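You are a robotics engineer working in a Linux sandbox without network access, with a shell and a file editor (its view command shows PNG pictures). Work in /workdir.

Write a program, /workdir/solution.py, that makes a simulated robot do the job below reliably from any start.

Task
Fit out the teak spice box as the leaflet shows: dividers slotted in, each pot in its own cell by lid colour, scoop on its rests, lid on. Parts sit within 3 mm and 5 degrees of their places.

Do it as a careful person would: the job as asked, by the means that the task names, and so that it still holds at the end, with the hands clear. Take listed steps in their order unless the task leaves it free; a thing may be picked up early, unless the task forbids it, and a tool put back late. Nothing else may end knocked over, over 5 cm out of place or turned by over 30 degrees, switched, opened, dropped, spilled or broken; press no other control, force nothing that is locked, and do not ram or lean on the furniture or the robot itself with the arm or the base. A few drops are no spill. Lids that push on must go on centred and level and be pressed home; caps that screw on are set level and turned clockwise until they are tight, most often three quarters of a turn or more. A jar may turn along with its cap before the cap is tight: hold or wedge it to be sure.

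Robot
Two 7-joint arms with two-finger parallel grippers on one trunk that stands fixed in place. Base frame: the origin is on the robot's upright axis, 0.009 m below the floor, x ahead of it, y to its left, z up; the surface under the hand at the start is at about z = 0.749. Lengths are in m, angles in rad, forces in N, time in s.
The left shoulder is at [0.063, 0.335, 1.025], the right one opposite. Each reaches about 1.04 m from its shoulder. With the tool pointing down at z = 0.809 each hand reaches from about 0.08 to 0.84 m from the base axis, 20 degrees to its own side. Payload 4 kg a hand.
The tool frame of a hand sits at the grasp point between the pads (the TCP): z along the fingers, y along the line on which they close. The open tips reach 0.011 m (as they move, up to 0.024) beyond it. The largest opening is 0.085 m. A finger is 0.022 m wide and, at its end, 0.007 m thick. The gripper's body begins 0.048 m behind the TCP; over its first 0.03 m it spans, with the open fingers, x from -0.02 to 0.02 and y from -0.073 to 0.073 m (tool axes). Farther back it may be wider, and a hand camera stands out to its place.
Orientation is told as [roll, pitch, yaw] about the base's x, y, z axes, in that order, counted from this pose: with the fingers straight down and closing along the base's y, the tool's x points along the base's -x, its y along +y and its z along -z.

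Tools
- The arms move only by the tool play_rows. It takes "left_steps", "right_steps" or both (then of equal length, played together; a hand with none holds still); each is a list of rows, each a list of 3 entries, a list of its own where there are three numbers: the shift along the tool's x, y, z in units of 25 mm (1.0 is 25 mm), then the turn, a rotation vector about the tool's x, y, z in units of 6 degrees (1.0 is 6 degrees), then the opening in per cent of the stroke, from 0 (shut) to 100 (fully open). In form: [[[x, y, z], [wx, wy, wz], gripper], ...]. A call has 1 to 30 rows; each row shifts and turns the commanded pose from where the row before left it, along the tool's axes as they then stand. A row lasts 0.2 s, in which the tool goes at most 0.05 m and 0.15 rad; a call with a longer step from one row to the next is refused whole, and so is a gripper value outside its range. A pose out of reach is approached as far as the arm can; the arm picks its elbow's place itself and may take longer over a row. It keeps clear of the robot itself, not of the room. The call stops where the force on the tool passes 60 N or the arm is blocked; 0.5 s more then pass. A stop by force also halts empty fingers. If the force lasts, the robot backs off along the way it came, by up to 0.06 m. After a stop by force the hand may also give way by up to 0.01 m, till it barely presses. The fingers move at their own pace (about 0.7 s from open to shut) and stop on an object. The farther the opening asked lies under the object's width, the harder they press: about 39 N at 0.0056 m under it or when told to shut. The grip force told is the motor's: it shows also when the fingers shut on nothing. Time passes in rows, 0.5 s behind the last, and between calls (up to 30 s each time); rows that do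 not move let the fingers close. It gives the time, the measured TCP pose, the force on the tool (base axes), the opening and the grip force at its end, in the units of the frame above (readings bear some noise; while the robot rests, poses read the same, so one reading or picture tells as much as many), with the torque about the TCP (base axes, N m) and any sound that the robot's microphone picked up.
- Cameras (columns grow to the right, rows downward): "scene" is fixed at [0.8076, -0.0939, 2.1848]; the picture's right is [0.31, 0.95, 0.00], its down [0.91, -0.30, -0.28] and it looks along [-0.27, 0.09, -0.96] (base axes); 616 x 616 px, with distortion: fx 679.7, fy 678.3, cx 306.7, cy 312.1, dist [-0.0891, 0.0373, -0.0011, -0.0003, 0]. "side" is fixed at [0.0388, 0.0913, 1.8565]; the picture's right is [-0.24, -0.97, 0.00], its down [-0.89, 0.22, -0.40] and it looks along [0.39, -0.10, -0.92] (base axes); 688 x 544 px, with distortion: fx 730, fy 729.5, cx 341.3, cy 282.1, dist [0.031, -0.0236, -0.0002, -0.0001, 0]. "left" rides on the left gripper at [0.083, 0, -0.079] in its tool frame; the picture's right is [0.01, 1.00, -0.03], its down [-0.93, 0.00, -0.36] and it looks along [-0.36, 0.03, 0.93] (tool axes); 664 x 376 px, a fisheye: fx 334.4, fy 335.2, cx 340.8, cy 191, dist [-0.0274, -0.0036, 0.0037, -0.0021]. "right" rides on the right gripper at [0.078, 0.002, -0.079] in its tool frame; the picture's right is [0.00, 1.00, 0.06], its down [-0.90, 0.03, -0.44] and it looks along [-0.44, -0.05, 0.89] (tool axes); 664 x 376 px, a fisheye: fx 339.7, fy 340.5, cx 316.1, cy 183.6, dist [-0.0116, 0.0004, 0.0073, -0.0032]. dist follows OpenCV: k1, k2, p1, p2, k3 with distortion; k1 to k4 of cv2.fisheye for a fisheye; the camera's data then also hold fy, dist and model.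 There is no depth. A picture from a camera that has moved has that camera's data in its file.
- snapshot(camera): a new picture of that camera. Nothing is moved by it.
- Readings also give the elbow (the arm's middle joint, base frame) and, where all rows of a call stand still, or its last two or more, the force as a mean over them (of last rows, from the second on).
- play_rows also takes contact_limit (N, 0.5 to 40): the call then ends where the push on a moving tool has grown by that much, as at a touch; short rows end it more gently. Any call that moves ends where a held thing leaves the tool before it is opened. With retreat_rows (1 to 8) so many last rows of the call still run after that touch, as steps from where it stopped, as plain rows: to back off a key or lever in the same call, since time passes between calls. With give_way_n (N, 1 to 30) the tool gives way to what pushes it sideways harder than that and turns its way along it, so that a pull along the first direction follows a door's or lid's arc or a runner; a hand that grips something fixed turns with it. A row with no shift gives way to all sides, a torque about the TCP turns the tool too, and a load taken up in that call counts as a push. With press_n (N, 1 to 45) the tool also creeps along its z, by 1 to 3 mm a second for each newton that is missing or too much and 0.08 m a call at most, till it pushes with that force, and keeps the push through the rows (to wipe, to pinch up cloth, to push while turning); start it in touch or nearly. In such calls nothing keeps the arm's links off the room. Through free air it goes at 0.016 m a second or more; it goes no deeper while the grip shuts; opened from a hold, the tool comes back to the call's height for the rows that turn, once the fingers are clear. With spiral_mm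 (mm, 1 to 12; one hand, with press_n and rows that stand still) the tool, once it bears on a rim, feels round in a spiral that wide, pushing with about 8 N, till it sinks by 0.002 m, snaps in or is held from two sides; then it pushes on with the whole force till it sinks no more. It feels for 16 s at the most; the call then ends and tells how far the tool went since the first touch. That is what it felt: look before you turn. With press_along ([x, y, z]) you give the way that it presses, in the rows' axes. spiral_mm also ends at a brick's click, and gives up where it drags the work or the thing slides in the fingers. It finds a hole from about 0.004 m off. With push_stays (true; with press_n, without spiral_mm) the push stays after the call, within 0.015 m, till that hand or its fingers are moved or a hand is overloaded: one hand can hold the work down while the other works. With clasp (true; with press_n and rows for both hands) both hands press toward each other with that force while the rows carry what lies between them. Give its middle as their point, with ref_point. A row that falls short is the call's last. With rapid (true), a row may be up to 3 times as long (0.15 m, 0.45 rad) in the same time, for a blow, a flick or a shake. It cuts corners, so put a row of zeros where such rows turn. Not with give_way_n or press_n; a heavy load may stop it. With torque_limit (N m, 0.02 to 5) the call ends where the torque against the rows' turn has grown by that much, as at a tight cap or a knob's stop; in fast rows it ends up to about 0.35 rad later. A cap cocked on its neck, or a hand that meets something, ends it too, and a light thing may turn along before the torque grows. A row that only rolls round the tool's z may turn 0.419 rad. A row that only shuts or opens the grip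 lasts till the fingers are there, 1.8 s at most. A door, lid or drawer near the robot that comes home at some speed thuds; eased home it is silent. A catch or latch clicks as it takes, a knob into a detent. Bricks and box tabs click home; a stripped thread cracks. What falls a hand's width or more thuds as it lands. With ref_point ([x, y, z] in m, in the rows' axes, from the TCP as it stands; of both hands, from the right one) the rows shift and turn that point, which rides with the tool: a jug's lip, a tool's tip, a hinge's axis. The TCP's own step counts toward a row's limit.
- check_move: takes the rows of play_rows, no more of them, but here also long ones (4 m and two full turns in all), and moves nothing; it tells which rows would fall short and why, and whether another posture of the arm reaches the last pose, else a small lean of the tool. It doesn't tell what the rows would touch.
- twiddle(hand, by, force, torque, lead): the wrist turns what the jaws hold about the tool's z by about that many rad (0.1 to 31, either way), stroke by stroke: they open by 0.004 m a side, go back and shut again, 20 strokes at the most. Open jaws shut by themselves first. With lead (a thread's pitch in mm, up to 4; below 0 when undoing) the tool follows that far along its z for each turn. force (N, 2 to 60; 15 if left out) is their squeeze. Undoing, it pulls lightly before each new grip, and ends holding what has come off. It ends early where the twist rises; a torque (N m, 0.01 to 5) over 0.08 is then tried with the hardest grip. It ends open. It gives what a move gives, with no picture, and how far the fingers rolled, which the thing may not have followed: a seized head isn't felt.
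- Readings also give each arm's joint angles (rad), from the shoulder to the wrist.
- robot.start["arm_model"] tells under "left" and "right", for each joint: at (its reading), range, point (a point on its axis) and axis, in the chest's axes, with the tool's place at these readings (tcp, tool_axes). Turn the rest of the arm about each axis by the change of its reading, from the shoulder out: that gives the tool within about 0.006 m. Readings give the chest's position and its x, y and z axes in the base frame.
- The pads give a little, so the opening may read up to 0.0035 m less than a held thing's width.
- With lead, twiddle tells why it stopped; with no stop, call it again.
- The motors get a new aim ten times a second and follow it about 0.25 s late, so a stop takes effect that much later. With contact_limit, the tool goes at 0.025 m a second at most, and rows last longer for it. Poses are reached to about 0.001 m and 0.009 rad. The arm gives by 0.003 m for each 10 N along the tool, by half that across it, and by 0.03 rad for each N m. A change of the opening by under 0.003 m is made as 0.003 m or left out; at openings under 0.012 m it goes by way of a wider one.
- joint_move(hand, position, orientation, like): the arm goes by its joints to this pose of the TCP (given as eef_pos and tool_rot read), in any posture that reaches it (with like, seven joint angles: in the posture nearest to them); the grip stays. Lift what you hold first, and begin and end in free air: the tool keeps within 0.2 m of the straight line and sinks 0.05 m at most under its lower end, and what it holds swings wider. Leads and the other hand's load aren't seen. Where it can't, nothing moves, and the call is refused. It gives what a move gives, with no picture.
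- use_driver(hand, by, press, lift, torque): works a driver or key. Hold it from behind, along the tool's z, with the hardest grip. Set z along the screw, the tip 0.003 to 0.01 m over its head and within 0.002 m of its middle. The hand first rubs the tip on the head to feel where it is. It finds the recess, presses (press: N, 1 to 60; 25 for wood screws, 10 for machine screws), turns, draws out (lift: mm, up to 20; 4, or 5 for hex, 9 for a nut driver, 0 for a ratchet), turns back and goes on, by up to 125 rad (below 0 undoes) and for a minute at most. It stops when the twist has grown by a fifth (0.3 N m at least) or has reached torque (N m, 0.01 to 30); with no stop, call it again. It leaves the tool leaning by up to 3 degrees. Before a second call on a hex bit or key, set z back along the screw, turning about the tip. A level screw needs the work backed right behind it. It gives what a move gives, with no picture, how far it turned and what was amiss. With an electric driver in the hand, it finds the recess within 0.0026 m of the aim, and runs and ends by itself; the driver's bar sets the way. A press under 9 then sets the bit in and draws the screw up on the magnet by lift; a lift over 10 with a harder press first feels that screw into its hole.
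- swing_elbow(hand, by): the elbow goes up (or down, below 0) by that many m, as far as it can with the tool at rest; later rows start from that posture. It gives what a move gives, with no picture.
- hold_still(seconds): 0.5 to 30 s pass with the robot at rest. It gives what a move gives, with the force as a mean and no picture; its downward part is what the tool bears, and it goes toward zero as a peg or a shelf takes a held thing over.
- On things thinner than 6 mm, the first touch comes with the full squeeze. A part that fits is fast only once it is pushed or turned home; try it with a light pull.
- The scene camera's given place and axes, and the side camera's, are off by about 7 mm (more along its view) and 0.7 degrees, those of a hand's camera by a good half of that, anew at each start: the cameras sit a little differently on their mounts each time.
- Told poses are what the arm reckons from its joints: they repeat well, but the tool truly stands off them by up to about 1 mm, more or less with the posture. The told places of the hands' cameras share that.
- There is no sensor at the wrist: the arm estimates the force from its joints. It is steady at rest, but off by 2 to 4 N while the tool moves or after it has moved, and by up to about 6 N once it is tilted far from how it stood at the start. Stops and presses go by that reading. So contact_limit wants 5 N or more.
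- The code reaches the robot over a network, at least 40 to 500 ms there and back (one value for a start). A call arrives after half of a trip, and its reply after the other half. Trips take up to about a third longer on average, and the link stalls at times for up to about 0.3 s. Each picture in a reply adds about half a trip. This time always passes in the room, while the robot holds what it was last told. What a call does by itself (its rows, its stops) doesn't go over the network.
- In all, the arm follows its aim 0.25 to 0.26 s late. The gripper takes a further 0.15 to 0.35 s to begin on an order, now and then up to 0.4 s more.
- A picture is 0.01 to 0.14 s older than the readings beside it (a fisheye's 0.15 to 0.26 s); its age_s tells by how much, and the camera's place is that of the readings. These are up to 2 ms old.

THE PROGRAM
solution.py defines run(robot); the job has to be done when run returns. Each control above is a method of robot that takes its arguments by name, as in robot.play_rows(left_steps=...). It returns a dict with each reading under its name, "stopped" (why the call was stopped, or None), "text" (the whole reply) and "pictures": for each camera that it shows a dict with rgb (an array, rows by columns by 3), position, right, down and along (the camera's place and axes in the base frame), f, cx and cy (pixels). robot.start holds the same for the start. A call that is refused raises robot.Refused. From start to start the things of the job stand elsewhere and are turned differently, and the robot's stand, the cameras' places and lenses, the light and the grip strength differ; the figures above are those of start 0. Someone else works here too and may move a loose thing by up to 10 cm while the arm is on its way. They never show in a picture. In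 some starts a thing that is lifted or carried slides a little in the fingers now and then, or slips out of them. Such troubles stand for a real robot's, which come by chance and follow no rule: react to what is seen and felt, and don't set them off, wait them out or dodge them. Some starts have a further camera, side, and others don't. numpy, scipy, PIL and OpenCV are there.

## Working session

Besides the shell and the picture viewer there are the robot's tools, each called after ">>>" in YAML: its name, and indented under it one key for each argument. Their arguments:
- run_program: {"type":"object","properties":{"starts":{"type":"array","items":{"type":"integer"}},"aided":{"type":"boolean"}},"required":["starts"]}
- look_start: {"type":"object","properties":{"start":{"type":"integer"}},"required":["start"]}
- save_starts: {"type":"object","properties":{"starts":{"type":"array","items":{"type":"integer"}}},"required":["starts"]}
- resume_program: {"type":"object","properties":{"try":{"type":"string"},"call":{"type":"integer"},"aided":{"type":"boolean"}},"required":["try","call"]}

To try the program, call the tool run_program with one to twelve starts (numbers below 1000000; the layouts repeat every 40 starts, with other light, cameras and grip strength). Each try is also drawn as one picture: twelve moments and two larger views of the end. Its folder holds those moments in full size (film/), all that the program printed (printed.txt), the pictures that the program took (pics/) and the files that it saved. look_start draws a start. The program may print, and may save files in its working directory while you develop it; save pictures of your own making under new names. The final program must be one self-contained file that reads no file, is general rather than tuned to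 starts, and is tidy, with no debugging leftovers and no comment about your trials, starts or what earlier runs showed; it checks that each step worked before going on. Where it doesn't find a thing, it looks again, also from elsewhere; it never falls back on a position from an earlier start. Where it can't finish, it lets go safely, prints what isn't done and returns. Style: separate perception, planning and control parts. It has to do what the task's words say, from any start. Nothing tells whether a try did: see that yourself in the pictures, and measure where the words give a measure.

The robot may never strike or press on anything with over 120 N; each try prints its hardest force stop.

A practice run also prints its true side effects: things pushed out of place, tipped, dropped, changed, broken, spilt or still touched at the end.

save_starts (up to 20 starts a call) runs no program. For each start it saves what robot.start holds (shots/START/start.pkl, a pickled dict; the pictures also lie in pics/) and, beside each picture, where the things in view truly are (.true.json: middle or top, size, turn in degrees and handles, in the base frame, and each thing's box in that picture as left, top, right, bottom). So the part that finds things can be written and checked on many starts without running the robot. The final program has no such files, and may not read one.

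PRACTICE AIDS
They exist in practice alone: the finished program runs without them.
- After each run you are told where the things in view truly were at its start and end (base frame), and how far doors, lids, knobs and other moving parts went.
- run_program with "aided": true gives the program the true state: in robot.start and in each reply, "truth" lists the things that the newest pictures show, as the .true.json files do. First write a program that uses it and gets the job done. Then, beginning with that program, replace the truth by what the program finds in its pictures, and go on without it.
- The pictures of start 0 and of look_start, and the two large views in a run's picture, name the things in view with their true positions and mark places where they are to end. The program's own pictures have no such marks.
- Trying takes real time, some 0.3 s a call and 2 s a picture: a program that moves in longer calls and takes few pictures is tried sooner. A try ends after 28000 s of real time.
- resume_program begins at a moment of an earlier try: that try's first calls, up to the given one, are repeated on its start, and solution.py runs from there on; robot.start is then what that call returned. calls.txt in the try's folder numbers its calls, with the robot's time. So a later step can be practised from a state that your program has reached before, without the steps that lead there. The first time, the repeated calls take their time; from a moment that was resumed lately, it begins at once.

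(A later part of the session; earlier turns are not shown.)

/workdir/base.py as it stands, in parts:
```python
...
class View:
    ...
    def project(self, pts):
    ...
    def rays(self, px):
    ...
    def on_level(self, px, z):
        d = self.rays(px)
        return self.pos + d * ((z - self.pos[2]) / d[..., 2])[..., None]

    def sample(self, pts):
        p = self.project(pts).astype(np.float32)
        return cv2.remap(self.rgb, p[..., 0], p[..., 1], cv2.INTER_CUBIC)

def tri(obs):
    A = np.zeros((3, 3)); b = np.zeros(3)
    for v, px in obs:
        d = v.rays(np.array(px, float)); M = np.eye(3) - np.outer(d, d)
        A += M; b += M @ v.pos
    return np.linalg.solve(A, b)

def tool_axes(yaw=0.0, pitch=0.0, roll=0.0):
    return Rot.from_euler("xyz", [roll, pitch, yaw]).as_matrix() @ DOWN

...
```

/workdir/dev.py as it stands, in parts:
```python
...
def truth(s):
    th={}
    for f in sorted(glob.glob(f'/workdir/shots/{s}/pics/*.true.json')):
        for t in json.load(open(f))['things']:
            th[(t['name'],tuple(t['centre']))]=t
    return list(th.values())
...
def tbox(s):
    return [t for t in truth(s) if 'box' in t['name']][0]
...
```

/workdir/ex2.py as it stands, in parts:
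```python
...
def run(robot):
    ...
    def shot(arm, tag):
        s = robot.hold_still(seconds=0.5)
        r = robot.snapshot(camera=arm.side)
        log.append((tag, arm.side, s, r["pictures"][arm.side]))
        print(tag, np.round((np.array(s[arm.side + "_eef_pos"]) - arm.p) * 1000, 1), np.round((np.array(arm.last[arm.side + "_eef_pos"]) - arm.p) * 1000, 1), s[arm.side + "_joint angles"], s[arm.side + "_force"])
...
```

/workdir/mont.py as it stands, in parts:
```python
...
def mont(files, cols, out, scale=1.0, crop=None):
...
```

>>> run_program:
  starts: [0]
  aided: true

```text
start 0: the program ran to its end; ended at 160 s after 117 calls; force stops 0; side effects: none; picture: runs/005_start0/film.png
truly, at the start (base frame, m): teak spice box middle [0.531, -0.031, 0.769], turned -95.0 degrees; short divider middle [0.251, -0.312, 0.77], turned 85.0 degrees; short divider middle [0.285, -0.315, 0.77], turned 85.0 degrees; short divider middle [0.319, -0.317, 0.77], turned 85.0 degrees; long divider middle [0.321, 0.327, 0.77], turned 82.0 degrees; long divider middle [0.354, 0.322, 0.77], turned 82.0 degrees; turmeric pot middle [0.446, 0.342, 0.785], turned 122.0 degrees; pepper pot middle [0.647, 0.415, 0.785], turned -149.0 degrees; chilli pot middle [0.619, 0.188, 0.785], turned -31.0 degrees; salt pot middle [0.622, 0.31, 0.785], turned 18.0 degrees; cardamom pot middle [0.503, 0.2, 0.785], turned 91.0 degrees; urad dal pot middle [0.603, 0.25, 0.785], turned -117.0 degrees; cloves pot middle [0.556, 0.318, 0.785], turned -110.0 degrees; toor dal pot middle [0.453, 0.28, 0.785], turned 22.0 degrees; cumin pot middle [0.546, 0.416, 0.785], turned 54.0 degrees; hing pot middle [0.471, 0.433, 0.785], turned -11.0 degrees
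truly, at the end (base frame, m): teak spice box middle [0.531, -0.031, 0.769], turned -95.0 degrees; short divider middle [0.251, -0.312, 0.77], turned 85.0 degrees; short divider middle [0.285, -0.315, 0.77], turned 85.0 degrees; short divider middle [0.319, -0.317, 0.77], turned 85.0 degrees; long divider middle [0.321, 0.327, 0.77], turned 82.0 degrees; long divider middle [0.354, 0.322, 0.77], turned 82.0 degrees; turmeric pot middle [0.446, 0.342, 0.785], turned 122.0 degrees; pepper pot middle [0.647, 0.415, 0.785], turned -149.0 degrees; chilli pot middle [0.619, 0.188, 0.785], turned -31.0 degrees; salt pot middle [0.622, 0.31, 0.785], turned 18.0 degrees; cardamom pot middle [0.503, 0.2, 0.785], turned 91.0 degrees; urad dal pot middle [0.603, 0.25, 0.785], turned -117.0 degrees; cloves pot middle [0.556, 0.318, 0.785], turned -110.0 degrees; toor dal pot middle [0.453, 0.28, 0.785], turned 22.0 degrees; cumin pot middle [0.546, 0.416, 0.785], turned 54.0 degrees; hing pot middle [0.471, 0.433, 0.785], turned -11.0 degrees
 0.7]
box [-0.1 -0.3  0.3] [ 0.4 -0.6  0.7] [0.864, 0.618, 0.571, 1.883, -0.831, 0.777, -1.429] [0.6, -1.2, 1.3]
box [-0.2  0.3  0.9] [0.1 0.1 0.7] [0.658, 0.789, 0.428, 1.0, -0.3, 1.405, -0.649] [-0.4, -0.1, 1.0]
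lid [-0.6  0.6  0.9] [-0.9  0.1  1.1] [0.29, 0.412, 0.438, 1.607, -0.187, 1.166, 0.099] [1.9, 0.4, 1.4]
lid [0.  0.5 0.7] [-0.2  0.6  0.9] [0.026, 0.26, 0.112, 1.789, -0.229, 1.103, 1.665] [1.0, -1.2, -0.4]
lid [-0.3  0.1  0.8] [-0.2 -0.1  0.5] [0.597, 0.593, 0.227, 1.805, 0.393, 1.044, 0.846] [1.4, -0.4, 1.8]
lid [-0.1 -0.1  0. ] [-0.1 -0.1  0. ] [0.672, 0.623, 0.141, 1.66, 0.222, 1.089, 0.81] [1.5, -0.8, 0.6]
lid [0.1 0.2 0.2] [-0.1  0.5  0.3] [0.145, 0.073, -0.211, 2.395, 0.3, 0.609, 1.843] [1.9, 0.1, 0.3]
lid [ 0.3 -0.2  0.2] [ 0.4 -0.3  0.2] [-0.216, 0.166, -0.045, 2.457, -0.314, 0.559, 1.925] [0.0, -1.0, 0.6]
lid [12.8 -4.  20.2] [12.8 -3.9 20. ] [-0.983, 0.618, -1.511, 2.527, 1.028, 0.787, 0.682] [0.4, -0.2, 0.4]
pots [0.2 0.6 0.1] [ 0.1  0.5 -0.4] [0.559, 0.408, 0.82, 1.745, -0.328, 1.126, -2.253] [0.7, 1.1, 0.4]
pots [-0.1  0.   0.2] [0.1 0.1 0.4] [0.454, 0.48, 0.562, 1.553, -0.087, 1.15, -1.403] [1.0, -1.0, -0.1]
pots [0.7 0.1 0. ] [ 0.7 -0.1  0.2] [-0.419, 0.77, 0.307, 1.58, -0.611, 1.285, -0.483] [0.5, 0.0, -0.5]
pots [ 0.6  0.4 -0.2] [0.6 0.1 0.2] [0.384, 0.363, 0.48, 2.164, -0.272, 0.668, -1.148] [-0.5, -0.3, -0.6]
pots [ 0.4 -0.3  0. ] [ 0.3 -0.1  0.3] [1.213, 0.269, 0.96, 2.244, 0.176, 0.791, -1.822] [0.8, -0.9, 0.4]
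pots [ 0.9 -0.1 -0.1] [ 1.9 -0.   0.7] [-0.007, 0.209, -0.021, 2.395, -0.037, 0.367, 0.155] [1.0, -0.8, 0.2]
pots [0.6 0.2 0.2] [0.6 0.3 0.4] [0.22, 0.204, 0.374, 2.168, -0.099, 0.78, -1.215] [0.0, -0.3, 0.2]
pots [ 9.6  6.4 13.4] [ 9.5  6.4 13.4] [-0.239, 0.175, 0.014, 2.529, -0.716, 0.3, -1.564] [0.1, 0.1, -0.8]
hand [ 221.3 -274.8   30.3] [ 221.7 -275.1   30.1] [-0.979, 0.572, -0.918, 1.752, -0.981, 0.744, -1.56] [-1.5, -1.8, -0.3]
fingers [-41.5 -18.6  -2.8] [-41.5 -18.6  -2.8] [0.557, 0.229, -0.08, 1.766, 0.066, 1.222, -1.943] [0.2, -0.8, 0.1]
hand [ 221.4 -274.7   30.3] [ 221.7 -275.1   30.1] [-0.979, 0.572, -0.918, 1.752, -0.981, 0.744, -1.56] [-1.5, -1.8, -0.3]
fingers [-41.5 -18.6  -2.8] [-41.5 -18.6  -2.8] [0.557, 0.229, -0.08, 1.766, 0.066, 1.222, -1.943] [0.3, -0.8, 0.2]
hand [ 221.4 -274.7   30.3] [ 221.7 -275.1   30.1] [-0.979, 0.572, -0.918, 1.752, -0.981, 0.744, -1.56] [-1.6, -1.9, -0.4]
fingers [-41.5 -18.6  -2.8] [-41.5 -18.6  -2.8] [0.557, 0.229, -0.08, 1.766, 0.066, 1.222, -1.943] [0.3, -1.1, 0.2]
```

```bash
cd /workdir; head -16 runs/005_start0/printed.txt; cat > ba.py <<'E'
from base import *; from dev import *
from scipy.optimize import least_squares
import sys
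log=pickle.load(open('runs/005_start0/log.pkl','rb'))
def feats(v,z):
    c=v.on_level(v.c,z); res=0.0006
    x,y=np.meshgrid(np.arange(-400,400)*res+c[0],np.arange(-400,400)*res+c[1])
    P=np.stack([x,y,0*x+z],-1); px=v.project(P)
    im=cv2.cvtColor(v.sample(P),cv2.COLOR_RGB2GRAY)
    m=(px[...,0]>8)&(px[...,0]<655)&(px[...,1]>8)&(px[...,1]<368)
    k,d=cv2.SIFT_create(contrastThreshold=0.01).detectAndCompute(im,m.astype(np.uint8))
    p=np.array([q.pt for q in k])-0.25
    return v.project(np.c_[(p-400)*res+c[:2],np.full(len(p),z)]),d
out={}
for side in ['right','left']:
    L=[l for l in log if l[1]==side and l[0] in('box','lid','pots')]
    V=[View(l[3]) for l in L]; F=[feats(v,0.79) for v in V]
    M=[]
    for i in range(len(V)):
        for j in range(i):
            m=cv2.BFMatcher().knnMatch(F[i][1],F[j][1],k=2)
            m=[a for a,b in m if a.distance<0.6*b.distance]
            for a in m:
                M.append((i,j,*(V[i].rays(F[i][0][a.queryIdx])@V[i].axes),*(V[j].rays(F[j][0][a.trainIdx])@V[j].axes)))
    M=np.array(M); I=M[:,0].astype(int); J=M[:,1].astype(int)
    A=np.array([v.axes for v in V]); P=np.array([v.pos for v in V])
    def res(x):
        R=A@Rot.from_rotvec(x[3:6]).as_matrix(); p=P+A@x[:3]
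        a=np.einsum('nij,nj->ni',R[I],M[:,2:5]); b=np.einsum('nij,nj->ni',R[J],M[:,5:8]); t=p[I]-p[J]
        return (np.cross(a,b)*t).sum(1)/np.sqrt((np.cross(a,t)**2).sum(1)+(np.cross(b,t)**2).sum(1))*340
    x=np.zeros(6)
    for fs in (3,1,0.3):
        r=least_squares(res,x,loss='cauchy',f_scale=fs,x_scale=0.001); x=r.x
    e=res(x); print(side,len(M),(abs(e)<1).mean(),np.median(abs(e)),x[:3]*1000,np.degrees(x[3:]),np.sqrt(np.diag(np.linalg.inv(r.jac.T@r.jac)))*300)
    out[side]=x
pickle.dump(out,open('cal0.pkl','wb'))
mont([l[3]['rgb'][...,::-1] for l in log],6,'v/a.png',0.45)
E
python3 ba.py
```

```text
box [-0.4  0.   0.7] [-0.3  0.2  0.7] [0.494, 0.658, -0.267, 1.356, 0.175, 1.15, 1.84] [0.2, -0.4, 0.2]
box [0.4 0.2 0.1] [0.6 0.3 0.4] [0.307, 1.063, -0.412, 0.63, 0.068, 1.817, 2.393] [0.5, -0.9, 1.5]
box [-0.3  0.2 -0.1] [-0.2 -0.2  1.1] [0.819, 0.565, -0.089, 1.976, 0.737, 0.518, 1.527] [1.1, -0.8, -0.9]
box [ 0.2 -0.1 -0.3] [ 0.2  0.3 -0.1] [0.524, 0.784, -0.424, 1.485, 0.367, 0.951, 2.002] [0.5, -0.1, 0.6]
box [0.1 0.1 0. ] [-0.  -0.4  0.3] [0.311, 0.616, -0.34, 1.806, 0.29, 0.766, 1.812] [-0.2, 0.6, -0.4]
box [-0.1  0.1  0.4] [0.1 0.3 0.3] [0.607, 0.77, -0.066, 1.086, 0.049, 1.29, 0.813] [1.4, -1.2, 0.8]
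box [ 0.3 -0.2  0.6] [ 0.5 -0.5  0.6] [0.77, 0.826, 0.01, 1.346, 0.178, 1.175, 0.634] [2.9, -0.5, 0.1]
box [ 0.3 -0.4  0.4] [ 0.1 -0.3  1.5] [0.208, 0.775, -0.18, 1.45, -0.038, 0.853, 1.178] [-0.3, 0.2, 1.3]
box [ 0.  -0.2  0.8] [ 0.5 -0.1  0.9] [0.206, 0.831, -0.351, 1.412, -0.183, 0.721, 1.189] [-0.9, -1.4, 0.2]
box [ 0.4 -0.3  0.4] [ 0.4 -0.7  0.7] [0.621, 0.616, 0.106, 1.367, -0.098, 0.991, 0.202] [-0.6, 0.6, 1.0]
box [ 0.4 -0.   0.8] [0.4 0.3 0.8] [0.81, 0.644, 0.386, 1.353, -0.154, 1.04, -0.527] [0.5, 0.1, -0.2]
box [-0.2 -0.2  0.9] [-0.2 -0.5  0.9] [0.705, 0.784, 0.25, 1.429, -0.298, 1.11, -0.443] [0.7, 0.0, 1.6]
box [ 0.4 -0.3  1. ] [ 0.4 -0.3  1. ] [0.935, 0.733, 0.45, 1.62, -0.129, 0.576, -0.62] [-0.3, 0.3, 0.5]
box [ 0.4 -0.2  0.6] [ 0.4 -0.2  0.5] [0.759, 0.74, 0.572, 1.232, -0.391, 1.274, -1.065] [0.6, -0.6, 0.1]
box [ 0.1 -0.2  0.7] [ 0.2 -0.1  0.9] [0.906, 0.688, 0.763, 1.412, -0.487, 1.232, -1.751] [2.1, 0.0, 0.7]
box [-0.1 -0.3  0.3] [ 0.4 -0.6  0.7] [0.864, 0.618, 0.571, 1.883, -0.831, 0.777, -1.429] [0.6, -1.2, 1.3]
right 3346 0.16228332337118948 51.88252561604365 [-1.29460628  0.43071356  5.01453951] [ 0.10985769 -0.27852918 -0.15307018] [0.05607387 0.11906193 0.1475023  0.3458767  0.21117591 0.40410454]
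left 526 0.5950570342205324 0.5615333739738189 [0.07704167 2.4104513  1.72933638] [-0.03119808 -0.15438791 -0.23813475] [0.16465152 0.20893378 0.24879735 0.8058367  0.61516218 0.40786391]
```

View /workdir/v/a.png

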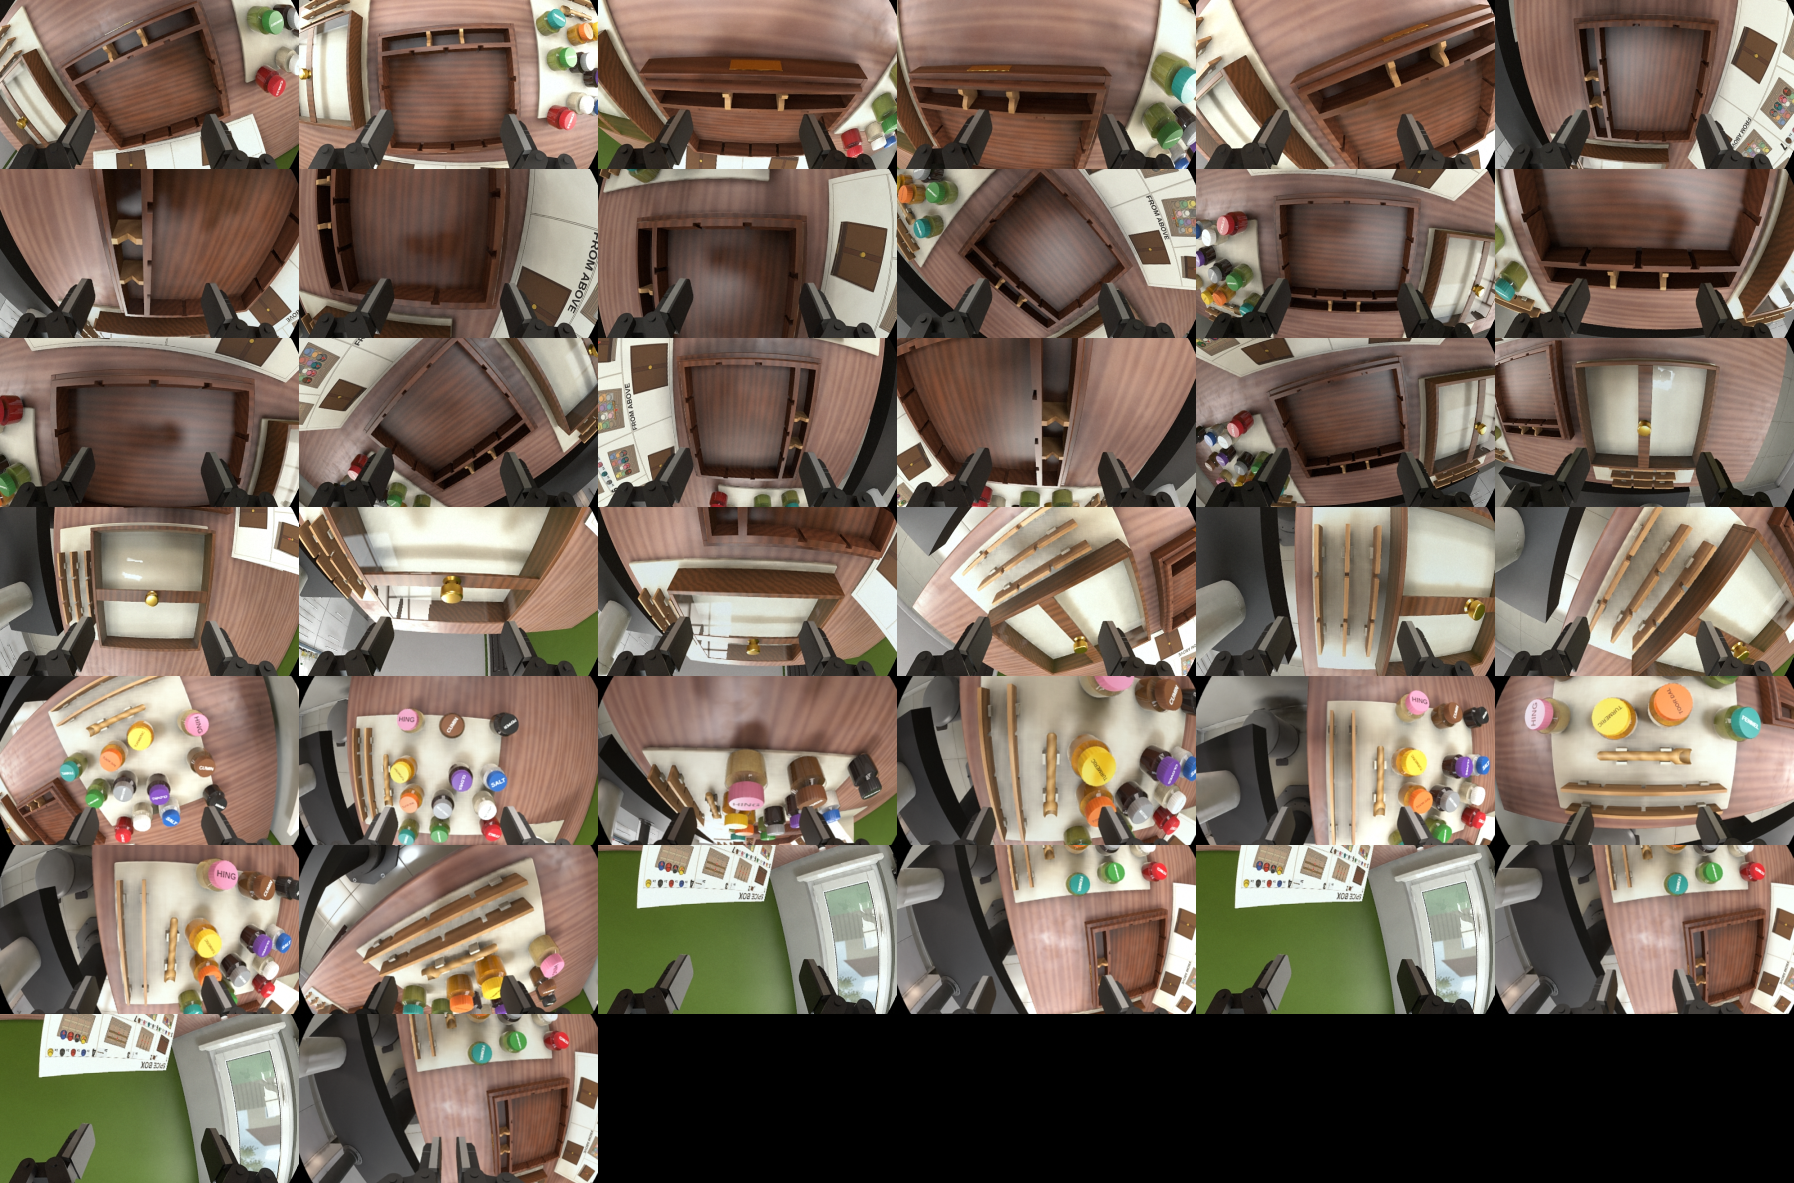

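```bash
cd /workdir; cat > geo.py <<'E'
from base import *; from dev import *
log=pickle.load(open('runs/005_start0/log.pkl','rb')); cal=pickle.load(open('cal0.pkl','rb'))
log3=pickle.load(open('runs/003_start0/log.pkl','rb'))
def cv(p,side):
    v=View(p); x=cal[side]; v.pos=v.pos+v.axes@x[:3]; v.axes=v.axes@Rot.from_rotvec(x[3:]).as_matrix(); return v
V=[cv(l[3],l[1]) for l in log]
W={t:cv(list(r['pictures'].values())[0],list(r['pictures'])[0]) for t,r in log3}
def ortho(v,o,eu,ev,ur,vr,res,tick=10,gamma=0.6):
    us=np.arange(ur[0],ur[1],res); vs=np.arange(vr[1],vr[0],-res)
    u,w=np.meshgrid(us,vs)
    im=v.sample(np.array(o)+(u[...,None]*eu+w[...,None]*ev)/1000)[...,::-1]
    im=(255*(im/255.)**gamma).astype(np.uint8).copy()
    for a in range(int(math.ceil(ur[0]/tick))*tick,int(ur[1]),tick):
        x=int(round((a-ur[0])/res)); cv2.putText(im,str(a),(x-8,12),0,0.35,(0,255,255),1)
        for b in range(int(math.ceil(vr[0]/tick))*tick,int(vr[1]),tick):
            y=int(round((vr[1]-b)/res)); cv2.circle(im,(x,y),1,(255,255,0),-1); cv2.putText(im,str(b),(0,y+4),0,0.35,(0,255,255),1)
    return im
def ax(deg):
    a=math.radians(deg); return np.array([math.cos(a),math.sin(a),0]),np.array([-math.sin(a),math.cos(a),0]),np.array([0,0,1.])
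E
python3 - <<'E'
from geo import *
ex,ey,ez=ax(-5); o=[0.531,-0.031,0.7893]
mont([ortho(V[1],o,-ey,ex,(-135,135),(-120,120),0.28,20),ortho(V[10],o,-ey,ex,(-135,135),(-120,120),0.28,20)],2,'v/a.png')
S=np.array([[tbox(s)['size'][0],*tbox(s)['size'][1:],*[t for t in truth(s) if 'short' in t['name']][0]['size'],*[t for t in truth(s) if 'long' in t['name']][0]['size'],*[t for t in truth(s) if 'pot' in t['name']][0]['size'][1:],[t for t in truth(s) if 'short' in t['name']][0]['foot_top_z'][0]-tbox(s)['foot_top_z'][0]] for s in range(40)])
print((S/S[:,:1]).mean(0)*256, (S/S[:,:1]).std(0)*256, S[:,4], S[:,-1], S[:,0])
E
```

```text
[256.         228.73887719  40.82096367 170.37415615   4.93235645
  27.21619538 226.74485324   4.93235645  27.21619538  47.66011504
  57.43189806   7.67467136] [0.         0.3745164  0.28931576 0.36016783 0.23209718 0.25406169
 0.38679513 0.23209718 0.25406169 0.30642857 0.32657898 0.42114803] [0.005 0.005 0.005 0.005 0.005 0.005 0.005 0.005 0.005 0.005 0.005 0.005
 0.005 0.005 0.005 0.005 0.005 0.005 0.005 0.005 0.005 0.005 0.005 0.005
 0.005 0.005 0.005 0.005 0.005 0.005 0.005 0.005 0.005 0.005 0.005 0.005
 0.005 0.005 0.005 0.005] [0.007 0.008 0.008 0.007 0.008 0.008 0.007 0.008 0.008 0.007 0.008 0.008
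 0.008 0.008 0.008 0.007 0.008 0.008 0.009 0.008 0.007 0.008 0.008 0.007
 0.008 0.009 0.007 0.008 0.009 0.007 0.008 0.007 0.008 0.007 0.008 0.008
 0.008 0.009 0.007 0.008] [0.256 0.279 0.282 0.253 0.267 0.271 0.243 0.253 0.244 0.255 0.254 0.253
 0.26  0.253 0.258 0.257 0.257 0.256 0.284 0.256 0.249 0.275 0.247 0.244
 0.252 0.284 0.244 0.275 0.274 0.249 0.257 0.246 0.26  0.244 0.274 0.266
 0.26  0.283 0.252 0.278]
```

View /workdir/v/a.png

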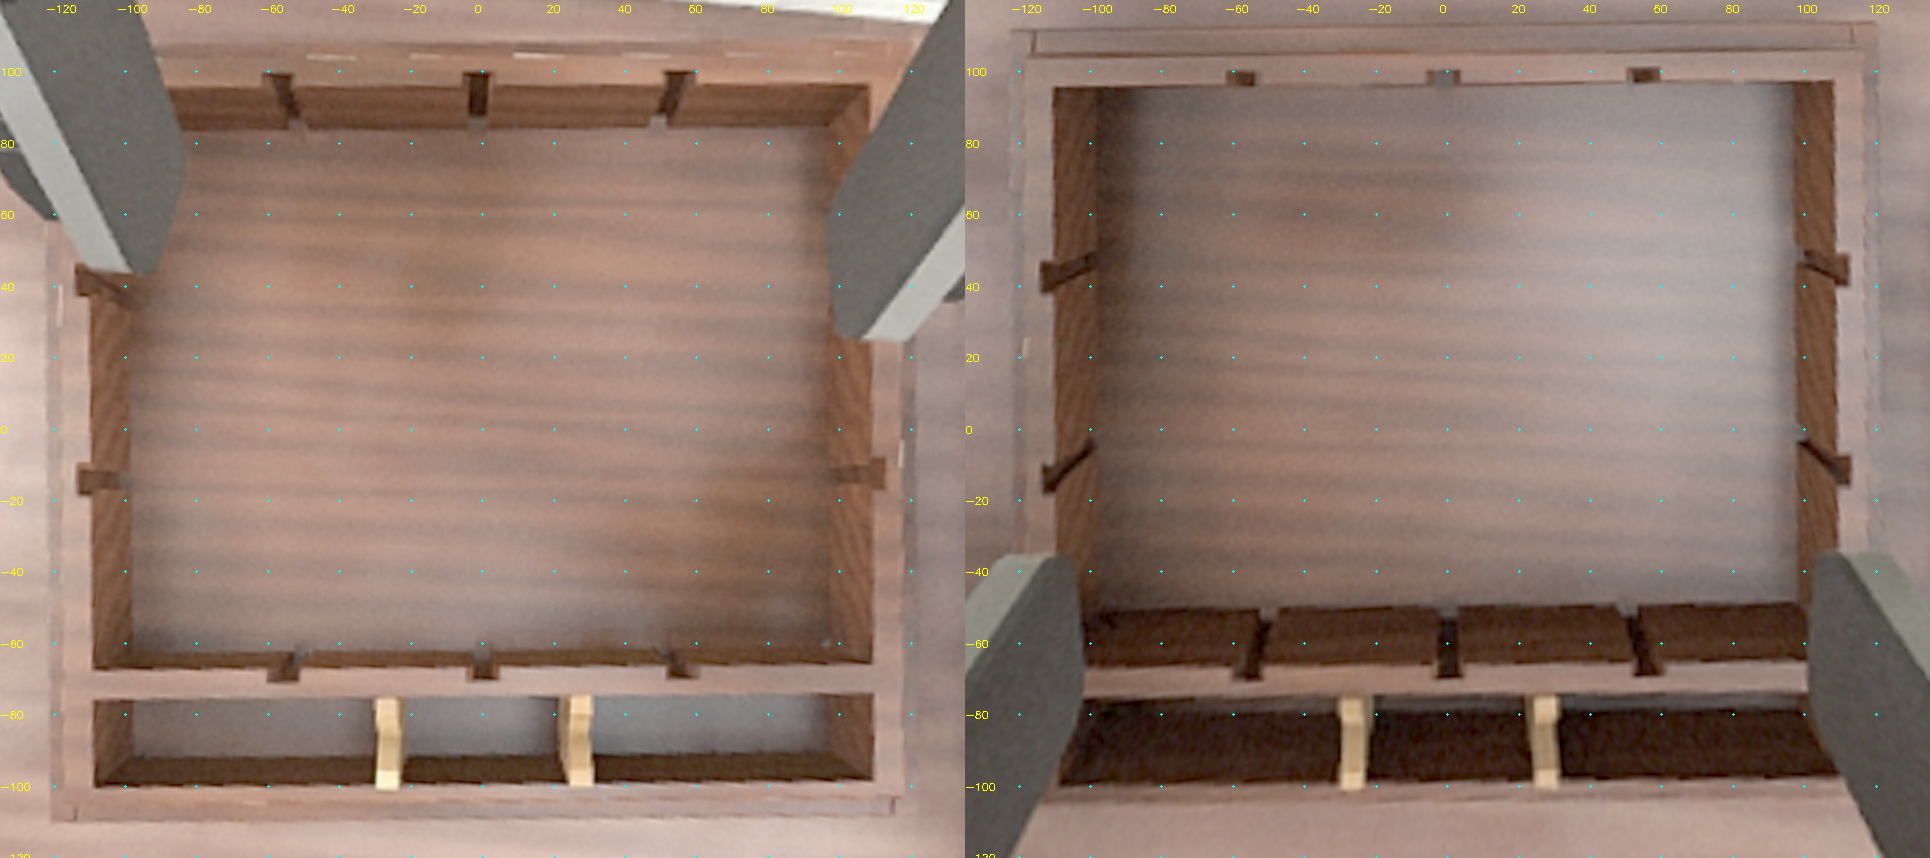

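```bash
cd /workdir; python3 - <<'E'
from geo import *
k=0.907
ex,ey,ez=[a*k for a in ax(-4.65)]; o=np.array([0.531,-0.031,0.7487])
ims=[ortho(V[2],o-ex*0.125,-ey,ez,(-150,10),(-10,70),0.25,10),
     ortho(V[6],o+ey*0.0325,-ex,ez,(50,146),(10,58),0.15,10),
     ortho(V[11],o-ex*0.0725,ey,ez,(-20,76),(0,48),0.15,10),
     ortho(W['boxfar'],o+ex*0.106,-ey,ez,(-20,76),(0,48),0.15,10)]
ex,ey,ez=[a*k for a in ax(-4.65)]; o=np.array([0.285,-0.315,0.7563])
ims.append(ortho(W['short'],o-ex*0.0027,-ey,ez,(-102,-6),(-8,40),0.15,10))
ex,ey,ez=[a*k for a in ax(-8)]; o=np.array([0.321,0.327,0.7563])
ims.append(ortho(W['long'],o-ex*0.0027,-ey,ez,(-135,25),(-20,60),0.25,10))
mont(ims,3,'v/a.png')
c=lambda i,x,y:cv2.resize(V[i].rgb[y:y+160,x:x+210,::-1],None,fx=3,fy=3,interpolation=cv2.INTER_CUBIC)
mont([c(19,230,110),c(26,220,150),c(29,225,100)],3,'v/b.png')
E
```

```text
(no output)
```

View /workdir/v/a.png

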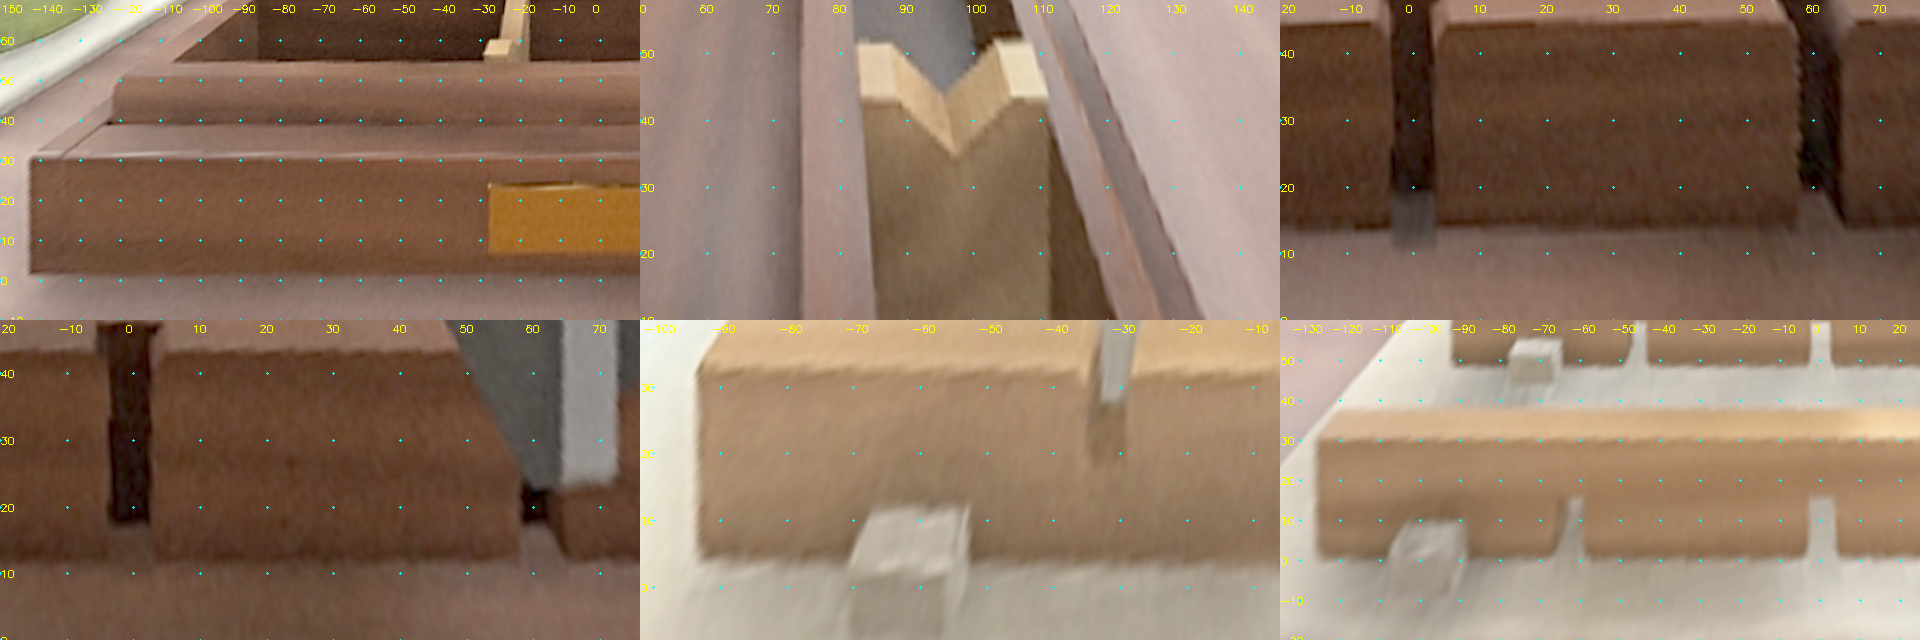

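View /workdir/v/b.png

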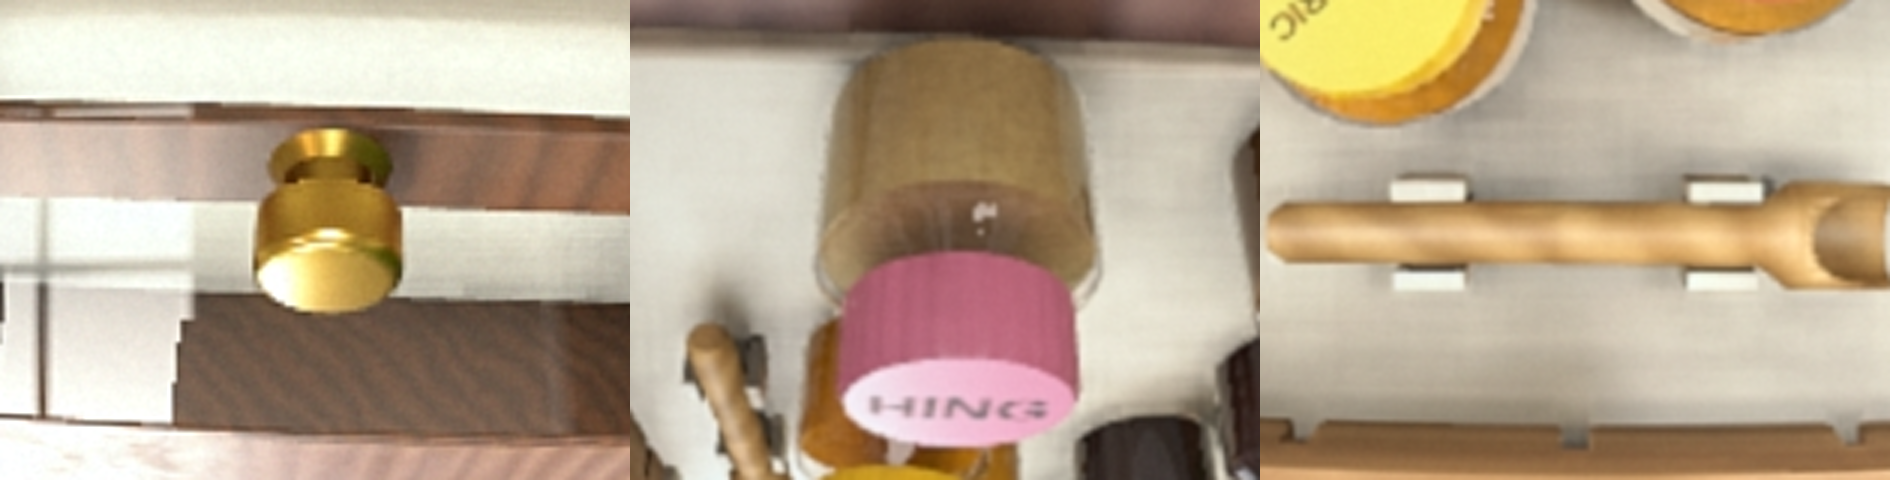

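```bash
cd /workdir; python3 - <<'E'
from geo import *
def tool(i):
    s=log[i][2]; d=log[i][1]; r=s[d+'_tool_rot']; return np.array(s[d+'_eef_pos']),tool_axes(r[2],r[1],r[0]),s[d+'_width']
ims=[]
for i in (19,35,37):
    p,R,w=tool(i); print(w, R.T@(V[i].pos-p))
    ims.append(ortho(V[i],p+R[:,0]*0.011,R[:,1],-R[:,2],(-80,80),(-50,60),0.25,10,0.5))
mont(ims,3,'v/a.png')
# leaflet plane from the two close views
a,b=W['leafL'],W['leafR']; c=W['leaf']
h=lambda x,y:(x/2-.25,y/2-.25)
P=[tri([(b,h(737,58)),(c,h(448,236))]),tri([(b,h(1064,100)),(c,h(685,236)),(a,h(358,126))]),tri([(b,h(1076,398)),(c,h(676,447)),(a,h(340,450))]),tri([(b,h(729,385)),(c,h(443,435))])]
P=np.array(P); print(P)
eu=(P[0]-P[1]+P[3]-P[2]); eu/=np.linalg.norm(eu); ev=P[2]-P[1]+P[3]-P[0]; ev-=eu*(ev@eu); ev/=np.linalg.norm(ev); print(eu,ev)
pickle.dump((P[1],eu,ev),open('leaf0.pkl','wb'))
mont([ortho(b,P[1],eu,ev,(10,100),(0,72),0.1,10,1),ortho(c,P[1],eu,ev,(-220,220),(-110,220),0.45,20,1)],2,'v/b.png')
E
```

```text
0.0852 [ 0.07558039  0.0011287  -0.07562147]
0.0472 [ 0.08012908 -0.00070168 -0.07903414]
0.0124 [ 0.08012249 -0.00069629 -0.0789345 ]
[[ 0.70167313 -0.16283502  0.83982383]
 [ 0.72109644 -0.06386428  0.83684417]
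 [ 0.76364712 -0.07187752  0.91312526]
 [ 0.74749174 -0.17166583  0.91193634]]
[-0.17619653 -0.98431506  0.00886825] [ 0.51164494 -0.08388258  0.85509249]
```

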